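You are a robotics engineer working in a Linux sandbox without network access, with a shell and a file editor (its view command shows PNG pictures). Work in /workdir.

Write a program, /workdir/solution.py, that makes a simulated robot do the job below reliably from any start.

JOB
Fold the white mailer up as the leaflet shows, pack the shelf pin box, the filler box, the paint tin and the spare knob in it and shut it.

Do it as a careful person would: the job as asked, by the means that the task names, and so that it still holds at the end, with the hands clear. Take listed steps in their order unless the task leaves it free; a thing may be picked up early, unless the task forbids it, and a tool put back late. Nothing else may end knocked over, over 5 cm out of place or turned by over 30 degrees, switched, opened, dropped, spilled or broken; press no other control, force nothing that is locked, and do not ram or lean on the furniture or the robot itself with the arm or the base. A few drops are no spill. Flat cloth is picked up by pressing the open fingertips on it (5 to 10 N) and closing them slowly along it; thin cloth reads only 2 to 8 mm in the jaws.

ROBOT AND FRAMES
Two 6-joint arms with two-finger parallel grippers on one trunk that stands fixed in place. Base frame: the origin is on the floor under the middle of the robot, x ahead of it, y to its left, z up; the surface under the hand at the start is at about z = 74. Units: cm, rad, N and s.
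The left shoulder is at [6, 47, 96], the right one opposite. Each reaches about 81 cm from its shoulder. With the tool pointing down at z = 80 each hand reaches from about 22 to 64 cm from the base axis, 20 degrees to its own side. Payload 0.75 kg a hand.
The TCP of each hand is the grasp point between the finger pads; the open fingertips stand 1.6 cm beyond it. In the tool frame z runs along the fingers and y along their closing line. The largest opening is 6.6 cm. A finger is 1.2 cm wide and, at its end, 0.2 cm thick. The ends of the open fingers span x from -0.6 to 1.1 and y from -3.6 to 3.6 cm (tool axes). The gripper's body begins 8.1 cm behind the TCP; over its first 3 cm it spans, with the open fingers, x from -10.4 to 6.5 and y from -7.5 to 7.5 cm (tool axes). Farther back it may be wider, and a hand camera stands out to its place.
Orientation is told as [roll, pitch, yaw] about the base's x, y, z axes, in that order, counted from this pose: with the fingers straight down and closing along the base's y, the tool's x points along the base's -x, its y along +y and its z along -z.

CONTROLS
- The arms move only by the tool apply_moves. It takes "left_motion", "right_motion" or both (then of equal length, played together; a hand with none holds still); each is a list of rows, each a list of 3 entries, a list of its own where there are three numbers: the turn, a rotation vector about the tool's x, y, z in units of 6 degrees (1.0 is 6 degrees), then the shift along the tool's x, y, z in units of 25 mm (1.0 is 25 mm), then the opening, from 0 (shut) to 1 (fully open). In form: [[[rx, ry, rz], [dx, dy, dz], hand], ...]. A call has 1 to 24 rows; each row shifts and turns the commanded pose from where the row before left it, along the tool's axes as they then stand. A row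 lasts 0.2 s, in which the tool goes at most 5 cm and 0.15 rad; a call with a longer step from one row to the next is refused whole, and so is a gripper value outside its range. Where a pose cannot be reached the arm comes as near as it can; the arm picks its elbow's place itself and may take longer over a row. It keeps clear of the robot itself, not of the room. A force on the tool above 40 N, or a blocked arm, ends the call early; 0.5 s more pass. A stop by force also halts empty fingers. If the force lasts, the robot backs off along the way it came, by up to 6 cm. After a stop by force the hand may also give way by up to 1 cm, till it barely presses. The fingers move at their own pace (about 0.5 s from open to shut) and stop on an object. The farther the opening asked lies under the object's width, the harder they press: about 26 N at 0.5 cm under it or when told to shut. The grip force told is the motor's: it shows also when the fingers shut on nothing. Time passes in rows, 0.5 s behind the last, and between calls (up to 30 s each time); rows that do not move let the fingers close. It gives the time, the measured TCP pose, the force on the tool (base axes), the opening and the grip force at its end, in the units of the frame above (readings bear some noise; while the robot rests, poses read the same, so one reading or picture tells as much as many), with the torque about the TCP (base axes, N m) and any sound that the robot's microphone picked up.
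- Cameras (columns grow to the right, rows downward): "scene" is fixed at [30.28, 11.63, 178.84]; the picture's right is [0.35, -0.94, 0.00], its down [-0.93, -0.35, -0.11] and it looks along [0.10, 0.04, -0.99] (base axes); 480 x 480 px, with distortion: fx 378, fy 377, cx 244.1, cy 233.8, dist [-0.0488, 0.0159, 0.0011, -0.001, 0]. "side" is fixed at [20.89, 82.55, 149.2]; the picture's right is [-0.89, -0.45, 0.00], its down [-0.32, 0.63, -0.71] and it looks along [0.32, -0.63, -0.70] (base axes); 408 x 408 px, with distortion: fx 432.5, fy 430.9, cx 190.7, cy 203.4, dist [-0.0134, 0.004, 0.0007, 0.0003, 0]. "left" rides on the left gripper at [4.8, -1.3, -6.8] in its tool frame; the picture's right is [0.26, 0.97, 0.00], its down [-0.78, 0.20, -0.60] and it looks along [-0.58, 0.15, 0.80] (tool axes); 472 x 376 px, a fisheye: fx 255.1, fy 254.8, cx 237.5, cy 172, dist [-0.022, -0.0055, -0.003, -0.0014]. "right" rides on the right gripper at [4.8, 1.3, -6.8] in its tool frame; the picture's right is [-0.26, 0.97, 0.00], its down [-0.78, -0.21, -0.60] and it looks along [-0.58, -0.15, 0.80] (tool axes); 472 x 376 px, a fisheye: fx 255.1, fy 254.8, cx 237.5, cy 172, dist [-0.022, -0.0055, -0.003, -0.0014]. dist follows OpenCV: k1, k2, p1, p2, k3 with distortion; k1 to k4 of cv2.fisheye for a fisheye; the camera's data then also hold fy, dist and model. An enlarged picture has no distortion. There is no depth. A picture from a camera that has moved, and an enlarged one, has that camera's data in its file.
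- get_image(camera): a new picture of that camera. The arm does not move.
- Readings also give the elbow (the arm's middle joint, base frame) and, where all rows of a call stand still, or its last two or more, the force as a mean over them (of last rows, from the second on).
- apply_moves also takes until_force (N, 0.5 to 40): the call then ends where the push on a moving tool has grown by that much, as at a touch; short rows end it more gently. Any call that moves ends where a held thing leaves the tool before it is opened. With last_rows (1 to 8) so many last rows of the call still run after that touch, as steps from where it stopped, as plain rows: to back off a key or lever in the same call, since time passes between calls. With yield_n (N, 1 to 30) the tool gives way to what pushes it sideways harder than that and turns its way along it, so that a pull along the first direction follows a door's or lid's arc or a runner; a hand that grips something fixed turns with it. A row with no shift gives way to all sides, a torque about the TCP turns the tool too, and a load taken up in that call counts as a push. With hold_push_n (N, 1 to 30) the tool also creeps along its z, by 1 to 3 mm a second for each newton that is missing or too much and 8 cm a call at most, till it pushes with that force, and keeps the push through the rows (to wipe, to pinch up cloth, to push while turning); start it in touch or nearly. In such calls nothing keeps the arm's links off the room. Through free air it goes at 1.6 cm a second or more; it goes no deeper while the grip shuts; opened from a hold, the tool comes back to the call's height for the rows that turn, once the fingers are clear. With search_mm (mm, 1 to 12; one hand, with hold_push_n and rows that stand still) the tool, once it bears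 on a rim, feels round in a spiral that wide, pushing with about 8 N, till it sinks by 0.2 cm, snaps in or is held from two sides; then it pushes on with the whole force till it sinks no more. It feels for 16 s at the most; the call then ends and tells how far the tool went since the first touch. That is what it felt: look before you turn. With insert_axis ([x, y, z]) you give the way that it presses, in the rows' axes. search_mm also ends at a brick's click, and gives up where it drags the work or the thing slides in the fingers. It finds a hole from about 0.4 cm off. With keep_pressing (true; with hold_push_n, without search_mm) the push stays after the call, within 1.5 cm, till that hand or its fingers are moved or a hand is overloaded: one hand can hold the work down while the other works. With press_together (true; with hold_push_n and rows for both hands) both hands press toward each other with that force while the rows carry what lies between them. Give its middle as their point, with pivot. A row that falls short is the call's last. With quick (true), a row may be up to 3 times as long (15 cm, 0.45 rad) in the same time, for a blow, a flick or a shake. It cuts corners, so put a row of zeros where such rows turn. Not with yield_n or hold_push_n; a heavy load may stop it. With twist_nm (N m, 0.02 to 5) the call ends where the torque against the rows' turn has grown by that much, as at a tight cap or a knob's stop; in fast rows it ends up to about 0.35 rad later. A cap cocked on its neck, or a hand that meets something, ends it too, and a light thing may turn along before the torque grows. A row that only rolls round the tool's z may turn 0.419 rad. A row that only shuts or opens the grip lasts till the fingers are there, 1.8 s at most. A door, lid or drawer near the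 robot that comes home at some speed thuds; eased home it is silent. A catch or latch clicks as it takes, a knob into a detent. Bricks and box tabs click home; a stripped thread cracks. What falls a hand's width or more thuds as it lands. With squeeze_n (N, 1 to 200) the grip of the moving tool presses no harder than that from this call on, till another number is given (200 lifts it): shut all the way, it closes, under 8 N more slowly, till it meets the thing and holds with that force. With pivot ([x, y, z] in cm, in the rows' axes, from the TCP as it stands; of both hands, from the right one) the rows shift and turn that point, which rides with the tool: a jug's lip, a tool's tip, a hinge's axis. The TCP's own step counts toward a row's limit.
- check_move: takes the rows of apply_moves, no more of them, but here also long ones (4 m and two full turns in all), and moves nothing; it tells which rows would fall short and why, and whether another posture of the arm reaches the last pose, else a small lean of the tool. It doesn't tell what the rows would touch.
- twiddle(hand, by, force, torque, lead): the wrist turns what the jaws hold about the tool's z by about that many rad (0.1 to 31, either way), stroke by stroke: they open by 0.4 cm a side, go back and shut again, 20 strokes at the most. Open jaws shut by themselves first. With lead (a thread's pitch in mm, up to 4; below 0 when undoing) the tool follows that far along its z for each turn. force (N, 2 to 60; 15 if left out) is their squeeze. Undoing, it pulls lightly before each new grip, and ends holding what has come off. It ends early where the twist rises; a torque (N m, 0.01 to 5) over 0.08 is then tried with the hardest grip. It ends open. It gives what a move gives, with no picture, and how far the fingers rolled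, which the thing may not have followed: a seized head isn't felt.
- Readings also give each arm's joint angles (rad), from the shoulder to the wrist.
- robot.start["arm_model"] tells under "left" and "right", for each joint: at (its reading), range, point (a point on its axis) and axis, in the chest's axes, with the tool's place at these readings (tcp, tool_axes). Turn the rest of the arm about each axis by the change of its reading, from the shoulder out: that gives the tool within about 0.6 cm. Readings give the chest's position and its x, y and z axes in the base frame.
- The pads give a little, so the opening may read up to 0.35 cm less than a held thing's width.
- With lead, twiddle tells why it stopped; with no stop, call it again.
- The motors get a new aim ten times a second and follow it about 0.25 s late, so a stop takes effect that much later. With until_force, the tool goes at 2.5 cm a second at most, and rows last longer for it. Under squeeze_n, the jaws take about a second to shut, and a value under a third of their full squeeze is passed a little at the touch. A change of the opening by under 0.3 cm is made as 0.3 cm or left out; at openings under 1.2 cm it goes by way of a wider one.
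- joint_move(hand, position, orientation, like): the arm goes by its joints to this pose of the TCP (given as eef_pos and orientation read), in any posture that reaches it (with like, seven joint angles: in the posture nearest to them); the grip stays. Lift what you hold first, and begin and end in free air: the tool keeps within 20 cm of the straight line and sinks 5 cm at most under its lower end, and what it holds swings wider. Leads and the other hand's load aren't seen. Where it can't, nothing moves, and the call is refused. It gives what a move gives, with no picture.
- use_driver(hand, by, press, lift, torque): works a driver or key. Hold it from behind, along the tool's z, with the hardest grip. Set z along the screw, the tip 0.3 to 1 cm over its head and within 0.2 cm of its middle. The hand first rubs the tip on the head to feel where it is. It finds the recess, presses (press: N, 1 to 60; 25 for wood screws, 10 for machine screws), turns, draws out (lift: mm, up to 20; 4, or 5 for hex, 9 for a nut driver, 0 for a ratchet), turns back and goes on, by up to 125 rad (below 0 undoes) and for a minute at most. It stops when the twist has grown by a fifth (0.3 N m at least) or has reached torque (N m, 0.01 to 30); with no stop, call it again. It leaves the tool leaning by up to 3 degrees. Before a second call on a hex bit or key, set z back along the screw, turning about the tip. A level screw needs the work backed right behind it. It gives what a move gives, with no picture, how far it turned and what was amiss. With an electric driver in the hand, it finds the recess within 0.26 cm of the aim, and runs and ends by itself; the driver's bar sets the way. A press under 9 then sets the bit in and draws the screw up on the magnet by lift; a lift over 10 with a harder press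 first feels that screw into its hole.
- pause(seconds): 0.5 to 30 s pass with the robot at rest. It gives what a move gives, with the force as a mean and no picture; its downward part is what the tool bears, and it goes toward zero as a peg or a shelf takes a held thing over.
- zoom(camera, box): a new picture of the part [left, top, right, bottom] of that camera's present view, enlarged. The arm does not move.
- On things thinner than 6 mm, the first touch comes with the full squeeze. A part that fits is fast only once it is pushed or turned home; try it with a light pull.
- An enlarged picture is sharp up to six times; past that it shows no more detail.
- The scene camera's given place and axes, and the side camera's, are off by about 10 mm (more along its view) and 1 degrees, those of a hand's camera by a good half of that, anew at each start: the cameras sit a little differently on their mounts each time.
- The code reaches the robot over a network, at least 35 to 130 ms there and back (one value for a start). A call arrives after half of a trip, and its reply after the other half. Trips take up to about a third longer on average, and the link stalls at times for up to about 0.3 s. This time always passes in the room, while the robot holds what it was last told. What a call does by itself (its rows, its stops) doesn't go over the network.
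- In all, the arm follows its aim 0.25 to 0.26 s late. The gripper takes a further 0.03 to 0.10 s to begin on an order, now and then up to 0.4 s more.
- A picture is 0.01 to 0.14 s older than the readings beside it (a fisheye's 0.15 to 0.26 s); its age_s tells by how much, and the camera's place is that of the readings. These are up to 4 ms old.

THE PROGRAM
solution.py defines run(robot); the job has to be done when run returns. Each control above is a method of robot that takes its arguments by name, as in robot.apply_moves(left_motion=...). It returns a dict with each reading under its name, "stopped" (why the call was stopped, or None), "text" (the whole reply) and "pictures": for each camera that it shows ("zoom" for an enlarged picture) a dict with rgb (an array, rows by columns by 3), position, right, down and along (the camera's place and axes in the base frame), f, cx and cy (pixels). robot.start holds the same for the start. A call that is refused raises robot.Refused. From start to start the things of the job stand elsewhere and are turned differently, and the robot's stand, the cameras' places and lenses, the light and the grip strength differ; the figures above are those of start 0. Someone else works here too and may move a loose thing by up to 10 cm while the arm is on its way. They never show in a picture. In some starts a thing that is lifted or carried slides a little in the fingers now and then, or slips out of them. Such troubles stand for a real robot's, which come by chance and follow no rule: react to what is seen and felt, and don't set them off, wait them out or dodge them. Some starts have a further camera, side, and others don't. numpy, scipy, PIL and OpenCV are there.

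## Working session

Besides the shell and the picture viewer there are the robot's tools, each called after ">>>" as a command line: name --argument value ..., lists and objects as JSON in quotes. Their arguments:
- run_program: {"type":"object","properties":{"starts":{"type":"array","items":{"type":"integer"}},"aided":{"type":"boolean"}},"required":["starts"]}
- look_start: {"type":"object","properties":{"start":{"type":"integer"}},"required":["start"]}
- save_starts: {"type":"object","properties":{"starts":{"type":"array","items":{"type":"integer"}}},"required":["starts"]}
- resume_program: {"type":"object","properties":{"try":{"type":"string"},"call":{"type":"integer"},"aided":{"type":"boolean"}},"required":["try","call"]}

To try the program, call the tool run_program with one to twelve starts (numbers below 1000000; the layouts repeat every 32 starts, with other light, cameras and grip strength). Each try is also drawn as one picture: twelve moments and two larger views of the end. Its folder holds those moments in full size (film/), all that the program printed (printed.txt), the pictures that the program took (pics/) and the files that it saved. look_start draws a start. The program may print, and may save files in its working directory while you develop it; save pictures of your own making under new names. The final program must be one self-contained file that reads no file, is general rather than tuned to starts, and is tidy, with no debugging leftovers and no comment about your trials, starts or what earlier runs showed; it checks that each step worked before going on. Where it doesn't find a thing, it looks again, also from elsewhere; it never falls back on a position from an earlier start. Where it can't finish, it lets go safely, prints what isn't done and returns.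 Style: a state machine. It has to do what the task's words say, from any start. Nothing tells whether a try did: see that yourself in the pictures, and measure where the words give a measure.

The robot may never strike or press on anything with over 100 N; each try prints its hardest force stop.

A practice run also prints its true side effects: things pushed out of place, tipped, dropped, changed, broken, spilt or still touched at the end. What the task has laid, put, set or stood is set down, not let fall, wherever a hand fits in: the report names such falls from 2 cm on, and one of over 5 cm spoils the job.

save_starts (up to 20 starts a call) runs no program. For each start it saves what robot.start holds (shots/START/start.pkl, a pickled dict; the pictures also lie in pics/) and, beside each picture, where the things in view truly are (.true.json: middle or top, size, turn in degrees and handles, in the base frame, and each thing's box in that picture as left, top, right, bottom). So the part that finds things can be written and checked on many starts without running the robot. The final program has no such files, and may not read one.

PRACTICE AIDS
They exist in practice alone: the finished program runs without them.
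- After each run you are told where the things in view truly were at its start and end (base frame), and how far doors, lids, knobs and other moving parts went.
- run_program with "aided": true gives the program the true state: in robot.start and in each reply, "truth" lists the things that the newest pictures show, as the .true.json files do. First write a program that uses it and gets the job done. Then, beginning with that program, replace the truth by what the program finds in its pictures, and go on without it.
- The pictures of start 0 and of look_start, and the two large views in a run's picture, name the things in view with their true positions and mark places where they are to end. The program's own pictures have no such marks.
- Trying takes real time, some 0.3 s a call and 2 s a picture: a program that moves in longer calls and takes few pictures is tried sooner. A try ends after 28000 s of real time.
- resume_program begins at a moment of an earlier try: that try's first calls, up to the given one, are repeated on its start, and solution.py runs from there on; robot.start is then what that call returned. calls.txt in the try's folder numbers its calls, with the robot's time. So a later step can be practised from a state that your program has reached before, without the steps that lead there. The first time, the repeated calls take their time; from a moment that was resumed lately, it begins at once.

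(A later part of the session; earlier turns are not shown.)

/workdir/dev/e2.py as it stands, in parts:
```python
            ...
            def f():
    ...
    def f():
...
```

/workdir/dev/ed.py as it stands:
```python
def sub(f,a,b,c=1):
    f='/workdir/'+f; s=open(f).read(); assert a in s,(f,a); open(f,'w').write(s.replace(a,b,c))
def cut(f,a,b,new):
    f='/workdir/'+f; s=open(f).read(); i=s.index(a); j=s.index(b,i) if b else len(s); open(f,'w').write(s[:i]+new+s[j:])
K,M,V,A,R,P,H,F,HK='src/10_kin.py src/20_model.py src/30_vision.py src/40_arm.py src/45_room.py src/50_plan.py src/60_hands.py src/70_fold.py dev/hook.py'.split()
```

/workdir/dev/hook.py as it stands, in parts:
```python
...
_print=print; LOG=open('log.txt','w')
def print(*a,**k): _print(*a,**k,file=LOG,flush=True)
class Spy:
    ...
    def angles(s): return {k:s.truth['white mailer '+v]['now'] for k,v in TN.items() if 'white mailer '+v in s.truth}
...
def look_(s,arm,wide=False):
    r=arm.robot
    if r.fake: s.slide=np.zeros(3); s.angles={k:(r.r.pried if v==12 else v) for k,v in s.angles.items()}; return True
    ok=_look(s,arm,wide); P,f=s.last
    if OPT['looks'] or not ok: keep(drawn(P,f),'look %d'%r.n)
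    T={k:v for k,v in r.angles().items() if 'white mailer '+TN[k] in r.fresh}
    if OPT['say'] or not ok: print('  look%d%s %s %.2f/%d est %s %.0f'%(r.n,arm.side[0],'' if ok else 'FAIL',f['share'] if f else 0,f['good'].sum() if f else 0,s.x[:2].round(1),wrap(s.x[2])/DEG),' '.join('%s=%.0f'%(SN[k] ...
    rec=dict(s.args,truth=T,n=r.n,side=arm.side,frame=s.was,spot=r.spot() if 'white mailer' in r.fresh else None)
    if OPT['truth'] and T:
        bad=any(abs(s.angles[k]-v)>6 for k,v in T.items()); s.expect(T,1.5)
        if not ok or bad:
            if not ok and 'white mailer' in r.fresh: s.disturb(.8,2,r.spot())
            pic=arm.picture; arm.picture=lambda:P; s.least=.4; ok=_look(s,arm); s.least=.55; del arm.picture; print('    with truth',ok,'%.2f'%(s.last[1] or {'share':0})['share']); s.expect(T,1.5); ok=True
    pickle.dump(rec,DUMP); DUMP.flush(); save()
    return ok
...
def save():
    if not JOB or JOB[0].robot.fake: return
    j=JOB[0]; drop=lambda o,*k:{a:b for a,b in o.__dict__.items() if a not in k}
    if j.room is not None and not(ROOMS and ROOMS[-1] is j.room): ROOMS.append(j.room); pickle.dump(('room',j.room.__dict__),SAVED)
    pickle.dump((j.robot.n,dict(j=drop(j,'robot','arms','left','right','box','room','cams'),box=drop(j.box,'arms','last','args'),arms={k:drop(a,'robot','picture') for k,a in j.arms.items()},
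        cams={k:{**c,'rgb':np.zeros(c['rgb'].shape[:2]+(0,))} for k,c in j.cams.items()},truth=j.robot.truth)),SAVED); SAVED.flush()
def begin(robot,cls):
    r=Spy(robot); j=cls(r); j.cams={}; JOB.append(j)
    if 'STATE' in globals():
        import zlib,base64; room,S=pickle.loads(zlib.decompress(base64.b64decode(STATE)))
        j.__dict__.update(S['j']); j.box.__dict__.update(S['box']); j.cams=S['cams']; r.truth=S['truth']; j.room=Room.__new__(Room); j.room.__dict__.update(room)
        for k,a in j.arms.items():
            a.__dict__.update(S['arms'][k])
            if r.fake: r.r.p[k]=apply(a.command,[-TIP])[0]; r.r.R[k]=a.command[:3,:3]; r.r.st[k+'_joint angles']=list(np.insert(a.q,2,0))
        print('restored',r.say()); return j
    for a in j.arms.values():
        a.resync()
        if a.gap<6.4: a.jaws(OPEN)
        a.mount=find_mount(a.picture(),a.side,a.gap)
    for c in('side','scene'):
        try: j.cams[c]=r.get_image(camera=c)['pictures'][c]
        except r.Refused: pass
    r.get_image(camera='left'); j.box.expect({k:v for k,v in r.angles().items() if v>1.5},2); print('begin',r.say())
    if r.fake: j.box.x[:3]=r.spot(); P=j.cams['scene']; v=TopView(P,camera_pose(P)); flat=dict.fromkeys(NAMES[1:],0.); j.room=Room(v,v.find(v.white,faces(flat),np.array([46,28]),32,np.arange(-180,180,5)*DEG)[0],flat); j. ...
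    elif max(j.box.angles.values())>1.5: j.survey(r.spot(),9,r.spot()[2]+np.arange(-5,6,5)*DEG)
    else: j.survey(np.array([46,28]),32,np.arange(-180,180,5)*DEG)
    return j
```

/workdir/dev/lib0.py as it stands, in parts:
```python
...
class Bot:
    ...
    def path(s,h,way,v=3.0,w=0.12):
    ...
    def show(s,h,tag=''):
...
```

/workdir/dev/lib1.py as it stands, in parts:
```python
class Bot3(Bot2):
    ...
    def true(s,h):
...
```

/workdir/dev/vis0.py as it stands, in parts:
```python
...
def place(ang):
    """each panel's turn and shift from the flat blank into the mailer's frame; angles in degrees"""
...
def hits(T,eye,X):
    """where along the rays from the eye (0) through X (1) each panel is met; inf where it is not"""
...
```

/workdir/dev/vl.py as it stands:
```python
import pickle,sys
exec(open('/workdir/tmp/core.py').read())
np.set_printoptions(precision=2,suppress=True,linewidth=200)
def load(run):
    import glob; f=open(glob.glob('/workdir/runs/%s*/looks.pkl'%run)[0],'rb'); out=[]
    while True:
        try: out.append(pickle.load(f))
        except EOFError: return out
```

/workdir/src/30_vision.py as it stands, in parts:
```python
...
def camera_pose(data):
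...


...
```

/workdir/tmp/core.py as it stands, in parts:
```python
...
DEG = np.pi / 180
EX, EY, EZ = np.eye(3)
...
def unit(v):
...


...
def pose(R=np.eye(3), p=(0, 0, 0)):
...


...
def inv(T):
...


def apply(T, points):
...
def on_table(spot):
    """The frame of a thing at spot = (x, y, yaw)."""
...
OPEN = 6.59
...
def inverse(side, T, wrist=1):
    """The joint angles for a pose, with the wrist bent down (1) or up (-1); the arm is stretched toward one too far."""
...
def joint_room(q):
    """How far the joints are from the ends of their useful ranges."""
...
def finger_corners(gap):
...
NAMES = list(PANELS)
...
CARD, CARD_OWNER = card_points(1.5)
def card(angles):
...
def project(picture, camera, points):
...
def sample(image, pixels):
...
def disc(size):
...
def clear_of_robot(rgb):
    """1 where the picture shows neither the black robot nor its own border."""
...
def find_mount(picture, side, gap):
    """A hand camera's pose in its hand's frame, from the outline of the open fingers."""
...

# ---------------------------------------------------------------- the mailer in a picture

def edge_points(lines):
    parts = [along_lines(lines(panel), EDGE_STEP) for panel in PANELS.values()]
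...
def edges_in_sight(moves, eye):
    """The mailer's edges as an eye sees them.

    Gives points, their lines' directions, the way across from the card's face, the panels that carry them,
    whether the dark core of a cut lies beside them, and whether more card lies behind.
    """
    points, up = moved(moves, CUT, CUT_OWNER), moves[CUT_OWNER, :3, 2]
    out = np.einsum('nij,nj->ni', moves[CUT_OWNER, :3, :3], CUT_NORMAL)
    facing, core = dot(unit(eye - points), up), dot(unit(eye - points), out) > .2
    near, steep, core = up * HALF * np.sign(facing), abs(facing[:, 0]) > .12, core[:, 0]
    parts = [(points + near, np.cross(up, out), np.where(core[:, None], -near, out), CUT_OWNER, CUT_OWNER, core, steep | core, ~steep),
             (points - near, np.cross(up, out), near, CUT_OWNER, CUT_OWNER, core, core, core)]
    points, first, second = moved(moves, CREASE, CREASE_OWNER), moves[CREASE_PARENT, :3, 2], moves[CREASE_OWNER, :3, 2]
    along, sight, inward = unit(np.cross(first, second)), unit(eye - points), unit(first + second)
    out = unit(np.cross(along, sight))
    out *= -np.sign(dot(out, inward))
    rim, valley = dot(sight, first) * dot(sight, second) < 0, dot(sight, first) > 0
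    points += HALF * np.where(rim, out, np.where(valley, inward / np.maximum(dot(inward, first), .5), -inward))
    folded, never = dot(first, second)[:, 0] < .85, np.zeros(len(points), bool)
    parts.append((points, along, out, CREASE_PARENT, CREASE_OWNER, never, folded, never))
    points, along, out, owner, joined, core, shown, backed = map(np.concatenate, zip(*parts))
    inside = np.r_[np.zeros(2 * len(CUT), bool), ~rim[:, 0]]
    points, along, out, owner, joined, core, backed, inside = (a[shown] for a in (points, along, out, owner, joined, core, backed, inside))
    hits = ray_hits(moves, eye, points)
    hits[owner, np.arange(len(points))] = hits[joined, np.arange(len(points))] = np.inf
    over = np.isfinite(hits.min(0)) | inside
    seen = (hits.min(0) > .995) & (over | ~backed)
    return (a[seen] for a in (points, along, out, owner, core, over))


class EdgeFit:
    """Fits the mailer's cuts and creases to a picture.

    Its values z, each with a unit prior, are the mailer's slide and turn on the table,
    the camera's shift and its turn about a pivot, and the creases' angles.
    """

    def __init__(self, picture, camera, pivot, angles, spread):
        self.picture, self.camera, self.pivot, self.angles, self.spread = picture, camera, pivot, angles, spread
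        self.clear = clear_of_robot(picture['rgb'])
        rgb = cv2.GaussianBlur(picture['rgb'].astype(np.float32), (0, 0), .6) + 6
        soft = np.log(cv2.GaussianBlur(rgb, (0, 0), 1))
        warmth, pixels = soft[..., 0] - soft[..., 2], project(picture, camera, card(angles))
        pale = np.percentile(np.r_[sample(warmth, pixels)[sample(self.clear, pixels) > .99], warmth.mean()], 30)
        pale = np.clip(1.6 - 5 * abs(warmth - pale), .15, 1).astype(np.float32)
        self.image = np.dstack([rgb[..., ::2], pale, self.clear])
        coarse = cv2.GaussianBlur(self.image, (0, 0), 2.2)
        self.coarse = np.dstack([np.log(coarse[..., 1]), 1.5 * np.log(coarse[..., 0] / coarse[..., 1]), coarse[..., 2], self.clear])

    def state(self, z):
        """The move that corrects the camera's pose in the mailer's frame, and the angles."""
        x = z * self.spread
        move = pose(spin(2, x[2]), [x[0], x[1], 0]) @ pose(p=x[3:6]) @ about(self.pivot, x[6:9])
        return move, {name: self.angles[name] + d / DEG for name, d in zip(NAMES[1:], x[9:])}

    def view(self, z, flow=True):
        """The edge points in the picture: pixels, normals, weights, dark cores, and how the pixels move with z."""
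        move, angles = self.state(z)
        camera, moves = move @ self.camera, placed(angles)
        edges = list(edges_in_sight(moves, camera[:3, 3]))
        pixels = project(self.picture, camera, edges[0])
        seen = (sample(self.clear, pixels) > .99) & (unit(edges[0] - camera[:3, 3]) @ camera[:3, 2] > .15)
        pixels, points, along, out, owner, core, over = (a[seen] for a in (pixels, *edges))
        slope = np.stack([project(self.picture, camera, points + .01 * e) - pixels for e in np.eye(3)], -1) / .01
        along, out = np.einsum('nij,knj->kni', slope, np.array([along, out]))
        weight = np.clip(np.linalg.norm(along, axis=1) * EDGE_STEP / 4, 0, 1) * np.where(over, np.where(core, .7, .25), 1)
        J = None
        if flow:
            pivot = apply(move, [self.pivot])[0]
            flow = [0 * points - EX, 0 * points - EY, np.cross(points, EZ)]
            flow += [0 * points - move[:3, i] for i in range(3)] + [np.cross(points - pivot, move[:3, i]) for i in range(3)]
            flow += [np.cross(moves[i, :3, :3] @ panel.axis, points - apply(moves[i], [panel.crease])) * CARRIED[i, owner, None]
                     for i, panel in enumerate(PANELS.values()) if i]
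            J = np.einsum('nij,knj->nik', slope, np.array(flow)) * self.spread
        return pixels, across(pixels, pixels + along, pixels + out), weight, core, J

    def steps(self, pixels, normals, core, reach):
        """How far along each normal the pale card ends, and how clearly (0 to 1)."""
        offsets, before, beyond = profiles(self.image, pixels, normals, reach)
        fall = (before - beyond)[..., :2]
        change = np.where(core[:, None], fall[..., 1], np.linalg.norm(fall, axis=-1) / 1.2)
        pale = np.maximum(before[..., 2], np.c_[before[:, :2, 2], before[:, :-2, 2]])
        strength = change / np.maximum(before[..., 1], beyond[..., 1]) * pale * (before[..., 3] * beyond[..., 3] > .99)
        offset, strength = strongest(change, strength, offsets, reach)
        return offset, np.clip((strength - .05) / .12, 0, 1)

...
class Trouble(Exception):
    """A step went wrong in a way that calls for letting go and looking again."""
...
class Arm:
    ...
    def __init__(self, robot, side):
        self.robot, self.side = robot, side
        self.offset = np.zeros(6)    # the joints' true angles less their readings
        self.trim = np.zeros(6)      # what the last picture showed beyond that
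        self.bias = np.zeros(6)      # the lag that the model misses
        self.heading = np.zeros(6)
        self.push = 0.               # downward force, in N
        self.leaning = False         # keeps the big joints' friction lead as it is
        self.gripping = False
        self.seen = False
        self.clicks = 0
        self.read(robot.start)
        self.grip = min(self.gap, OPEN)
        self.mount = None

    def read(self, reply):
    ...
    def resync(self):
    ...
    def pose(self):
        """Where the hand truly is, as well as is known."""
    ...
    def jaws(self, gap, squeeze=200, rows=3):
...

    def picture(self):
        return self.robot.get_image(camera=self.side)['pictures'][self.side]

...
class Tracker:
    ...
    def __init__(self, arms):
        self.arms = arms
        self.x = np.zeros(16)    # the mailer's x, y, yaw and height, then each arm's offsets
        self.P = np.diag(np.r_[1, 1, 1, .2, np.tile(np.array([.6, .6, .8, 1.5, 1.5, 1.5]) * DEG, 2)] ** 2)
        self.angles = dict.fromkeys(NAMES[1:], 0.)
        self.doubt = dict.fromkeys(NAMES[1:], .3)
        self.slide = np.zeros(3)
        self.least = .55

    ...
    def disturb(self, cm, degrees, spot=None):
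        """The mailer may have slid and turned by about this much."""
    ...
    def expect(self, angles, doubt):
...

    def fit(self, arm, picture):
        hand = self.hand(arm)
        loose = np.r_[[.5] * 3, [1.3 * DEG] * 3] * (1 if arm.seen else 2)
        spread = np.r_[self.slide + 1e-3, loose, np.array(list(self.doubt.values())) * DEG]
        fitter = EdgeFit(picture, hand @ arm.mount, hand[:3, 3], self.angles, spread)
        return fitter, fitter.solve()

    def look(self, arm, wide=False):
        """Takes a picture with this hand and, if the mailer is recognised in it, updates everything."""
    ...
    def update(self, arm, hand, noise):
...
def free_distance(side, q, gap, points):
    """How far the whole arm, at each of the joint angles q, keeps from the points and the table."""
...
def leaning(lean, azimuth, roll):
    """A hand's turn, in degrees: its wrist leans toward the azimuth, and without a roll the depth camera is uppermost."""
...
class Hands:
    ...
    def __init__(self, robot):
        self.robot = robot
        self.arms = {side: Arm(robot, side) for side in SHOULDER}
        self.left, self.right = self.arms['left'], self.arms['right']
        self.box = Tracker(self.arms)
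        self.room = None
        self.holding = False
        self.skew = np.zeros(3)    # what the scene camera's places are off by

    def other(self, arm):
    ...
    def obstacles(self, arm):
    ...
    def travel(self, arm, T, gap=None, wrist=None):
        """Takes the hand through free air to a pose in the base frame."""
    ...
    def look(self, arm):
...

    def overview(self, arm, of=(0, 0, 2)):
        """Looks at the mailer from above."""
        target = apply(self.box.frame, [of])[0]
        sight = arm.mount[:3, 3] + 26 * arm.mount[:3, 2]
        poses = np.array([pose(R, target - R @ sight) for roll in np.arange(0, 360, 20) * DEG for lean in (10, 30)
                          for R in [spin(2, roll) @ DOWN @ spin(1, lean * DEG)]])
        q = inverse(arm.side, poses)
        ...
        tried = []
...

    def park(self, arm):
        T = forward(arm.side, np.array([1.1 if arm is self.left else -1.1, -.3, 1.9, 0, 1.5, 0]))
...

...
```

View /workdir/tmp/v0.png

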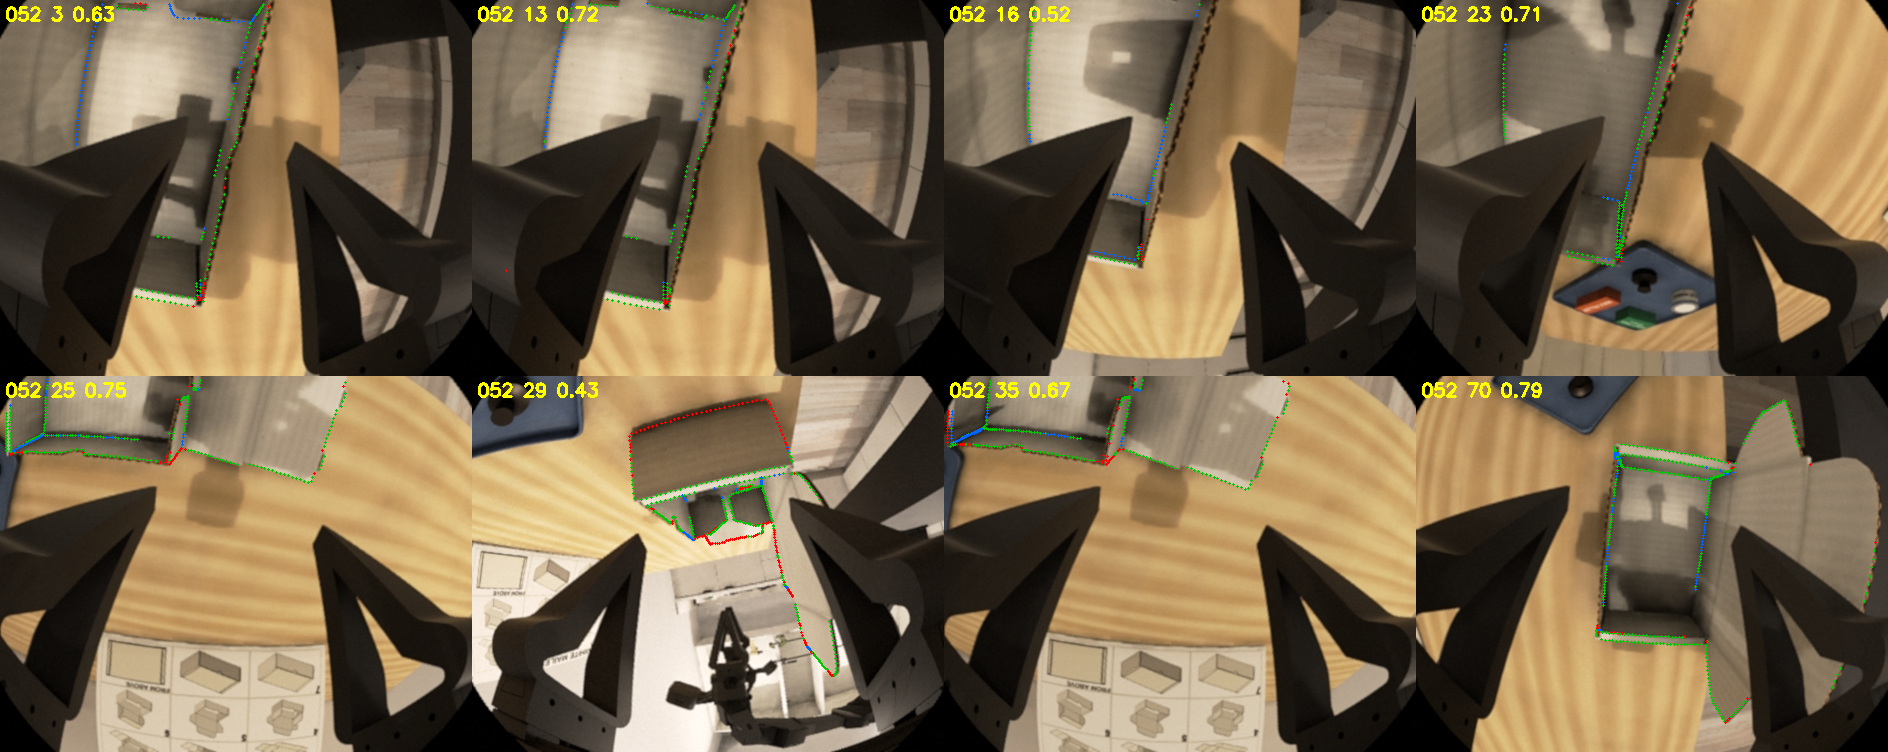

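```bash
cd /workdir; python - <<'E'
exec(open('/workdir/dev/ed.py').read())
sub(V,'''    Gives points, their lines' directions, the way across from the card's face, the panels that carry them,
    whether the dark core of a cut lies beside them, and whether more card lies behind.''','''    Gives points, their lines' directions, the way across from the card's face, the panels that carry them,
    whether the dark core of a cut lies beside them, and how surely they show.''')
sub(V,'''    seen = (hits.min(0) > .995) & (over | ~backed)
    return (a[seen] for a in (points, along, out, owner, core, over))''','''    sure = np.where(over, np.where(core, .7, .25), np.where(backed, .25, 1))
    return [a[hits.min(0) > .995] for a in (points, along, out, owner, core, sure)]''')
sub(V,"edges = list(edges_in_sight(moves, camera[:3, 3]))","edges = edges_in_sight(moves, camera[:3, 3])")
sub(V,"owner, core, over = (a[seen]","owner, core, sure = (a[seen]")
sub(V," * np.where(over, np.where(core, .7, .25), 1)\n"," * sure\n")
sub(V,"1.6 - 5 * abs(warmth - pale), .15, 1","1.6 - 4 * abs(warmth - pale), .4, 1")
s=open('/workdir/'+V).read()
i=s.index('class EdgeFit'); j=s.index('    def state(self, z)'); k=s.index('    def steps(self')
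s=s[:i]+'''class Sight:
    """How the mailer's cuts and creases appear in a picture.

    Its values z, each with a unit prior, are the mailer's slide and turn on the table,
    the camera's shift and its turn about a pivot, and the creases' angles.
    """

    def __init__(self, picture, clear, camera, pivot, angles, spread):
        self.picture, self.clear, self.camera, self.pivot, self.angles, self.spread = picture, clear, camera, pivot, angles, spread

'''+s[j:k]+'''    def promise(self):
        """How much doubt a picture from here would leave in each value."""
        _, normals, weight, _, J = self.view(0 * self.spread)
        J = np.einsum('ni,nik->nk', normals, J)
        return np.sqrt(np.diag(np.linalg.inv((J.T * weight ** 2 / 4) @ J + np.eye(len(self.spread))))) * self.spread


class EdgeFit(Sight):
    """Fits the mailer's cuts and creases to a picture."""

    def __init__(self, picture, *prior):
        super().__init__(picture, clear_of_robot(picture['rgb']), *prior)
        rgb = cv2.GaussianBlur(picture['rgb'].astype(np.float32), (0, 0), .6) + 6
        soft = np.log(cv2.GaussianBlur(rgb, (0, 0), 1))
        warmth, pixels = soft[..., 0] - soft[..., 2], project(picture, self.camera, card(self.angles))
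        pale = np.percentile(np.r_[sample(warmth, pixels)[sample(self.clear, pixels) > .99], warmth.mean()], 30)
        pale = np.clip(1.6 - 4 * abs(warmth - pale), .4, 1).astype(np.float32)
        self.image = np.dstack([rgb[..., ::2], pale, self.clear])
        coarse = cv2.GaussianBlur(self.image, (0, 0), 2.2)
        self.coarse = np.dstack([np.log(coarse[..., 1]), 1.5 * np.log(coarse[..., 0] / coarse[..., 1]), coarse[..., 2], self.clear])

'''+s[k:]
s=s.replace('''

# ---------------------------------------------------------------- the mailer in a picture''','''

def clear_of_fingers(picture, mount):
    """1 where a hand camera sees past its open fingers."""
    clear = np.zeros(picture['rgb'].shape[:2], np.float32)
    cv2.circle(clear, (int(picture['cx']), int(picture['cy'])), int(picture['f']), 1, -1)
    clear[:5] = clear[-5:] = clear[:, :5] = clear[:, -5:] = 0
    for finger in np.split(finger_corners(OPEN), 2):
        finger = np.vstack([finger, finger[2:] - 1.5 * EZ, finger[2] * [1, .55, 1]])
        cv2.fillConvexPoly(clear, cv2.convexHull(project(picture, mount, finger).astype(np.int32)), 0)
    return cv2.erode(clear, disc(15))


# ---------------------------------------------------------------- the mailer in a picture''')
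open('/workdir/'+V,'w').write(s)
sub(A,'''    def picture(self):''','''    def calibrate(self):
        self.resync()
        self.jaws(OPEN)
        self.sample = self.picture()
        self.mount = find_mount(self.sample, self.side, self.gap)

    def picture(self):''')
sub(A,"        self.mount = None\n","        self.mount = self.sample = None\n")
sub(A,'''    def fit(self, arm, picture):
        hand = self.hand(arm)
        loose = np.r_[[.5] * 3, [1.3 * DEG] * 3] * (1 if arm.seen else 2)
        spread = np.r_[self.slide + 1e-3, loose, np.array(list(self.doubt.values())) * DEG]
        fitter = EdgeFit(picture, hand @ arm.mount, hand[:3, 3], self.angles, spread)
''','''    def prior(self, arm, hand):
        loose = np.r_[[.5] * 3, [1.3 * DEG] * 3] * (1 if arm.seen else 2)
        return hand @ arm.mount, hand[:3, 3], self.angles, np.r_[self.slide + 1e-3, loose, np.array(list(self.doubt.values())) * DEG]

    def fit(self, arm, picture):
        fitter = EdgeFit(picture, *self.prior(arm, self.hand(arm)))
''')
sub(A,"self.least = .55","self.least = .5")
cut(H,'    def overview(self','    def park(self','''    def viewpoints(self, arm):
        """Free poses from which the hand's camera has the mailer in view, the most telling first."""
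        box, rng = self.box, np.random.default_rng(self.views)
        points = card(box.angles)
        weights = np.maximum([box.doubt.get(NAMES[i], 0) for i in CARD_OWNER], .5) ** 2
        target = .5 * np.average(points, 0, weights) + .5 * points.mean(0)
        turns = np.array([leaning(*turn) for turn in rng.uniform([0, -180, -180], [65, 180, 180], (1500, 3))])
        sights = apply(arm.mount, unit([0, -.25, 1]) * rng.uniform(21, 30, (len(turns), 1)))
        poses = box.frame @ pose(turns, target - np.einsum('nij,nj->ni', turns, sights))
        q = inverse(arm.side, poses)
        effort = np.linalg.norm((q - arm.aim) * [4, 4, 3, 1, 1.5, .7], axis=1)
        usable = np.flatnonzero((joint_room(q) > .05) & ((poses @ arm.mount)[:, 2, 2] < -.45))
        usable = usable[np.argsort(effort[usable] + rng.uniform(0, 3, len(usable)))[:150]]
        usable = usable[free_distance(arm.side, q[usable], OPEN, self.obstacles(arm)) > 3][:70]
        clear = clear_of_fingers(arm.sample, arm.mount)
        left = np.array([Sight(arm.sample, clear, *box.prior(arm, inv(box.frame) @ T)).promise() for T in poses[usable]]).reshape(-1, 25)
        cost = np.log(np.hypot(left[:, 9:], 1.2 * DEG)).sum(1) + .4 * np.log(left[:, 6:9]).sum(1) + .15 * effort[usable]
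        return poses[usable[np.argsort(cost)]]

    def overview(self, arm, names=(), within=2.5):
        """Looks at the mailer from well chosen places until it is found and these creases' angles are known."""
        failed = []
        for _ in range(4):
            self.views += 1
            T = next((T for T in self.viewpoints(arm) if all(np.linalg.norm((T - F)[:3, 0]) > .6 for F in failed)), None)
            if T is not None:
                self.travel(arm, T, OPEN, 1)
                if not self.box.look(arm, wide=self.box.slide[0] > 2):
                    failed.append(T)
                elif all(self.box.doubt[name] < within for name in names):
                    return
        if len(failed) == 4 or self.box.slide.any():
            raise Trouble('the mailer is not where it was expected')

    def check(self, arm, folds, doubt, cm=.7, degrees=3):
        """After a stroke: measures the folds that it should have made, and the mailer's place."""
        box = self.box
        box.disturb(cm, degrees)
        box.expect({name: angle for name, angle in box.angles.items() if angle > 5 and box.doubt[name] < 3}, 3)
        box.expect(folds, doubt)
        self.overview(arm, list(folds))

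''')
sub(H,"        self.holding = False\n        self.skew","        self.holding = False\n        self.views = 0\n        self.skew")
sub(HK,'''        a.resync()
        if a.gap<6.4: a.jaws(OPEN)
        a.mount=find_mount(a.picture(),a.side,a.gap)
''','''        a.calibrate()
''')
sub(HK,"s.least=.55","s.least=.5")
sub(HK,"drop(a,'robot','picture')","drop(a,'robot','picture','sample')")
sub(HK,"            a.__dict__.update(S['arms'][k])\n","            a.__dict__.update(S['arms'][k]); a.sample=a.picture()\n")
sub(HK,"def print(*a","BASE_=globals().get('BASE',0)\ndef print(*a")
E
cat src/[1-8]*.py > tmp/core.py; export OMP_NUM_THREADS=1 OPENBLAS_NUM_THREADS=1;  python dev/v2.py 040,041,042,043,044,048,049,050,051,052
cat > dev/v3.py <<'E'
exec(open('/workdir/dev/vl.py').read())
r=load('052')[-1]; P=r['picture']; m=find_mount(P,'left',6.59); c=clear_of_fingers(P,m); im=P['rgb'][...,::-1].copy(); im[c<.5,2]=200; cv2.imwrite('/workdir/tmp/a.png',im)
E
python dev/v3.py
```

```text
164 [0.68 0.11 0.2 ] 0.3s each
```

View /workdir/tmp/a.png

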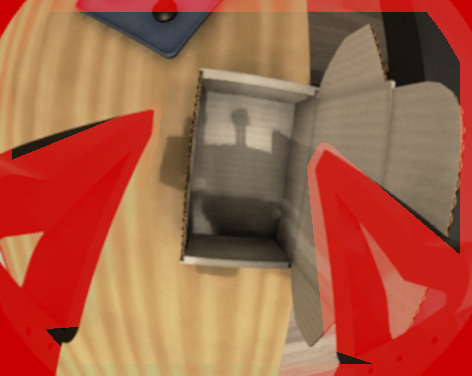

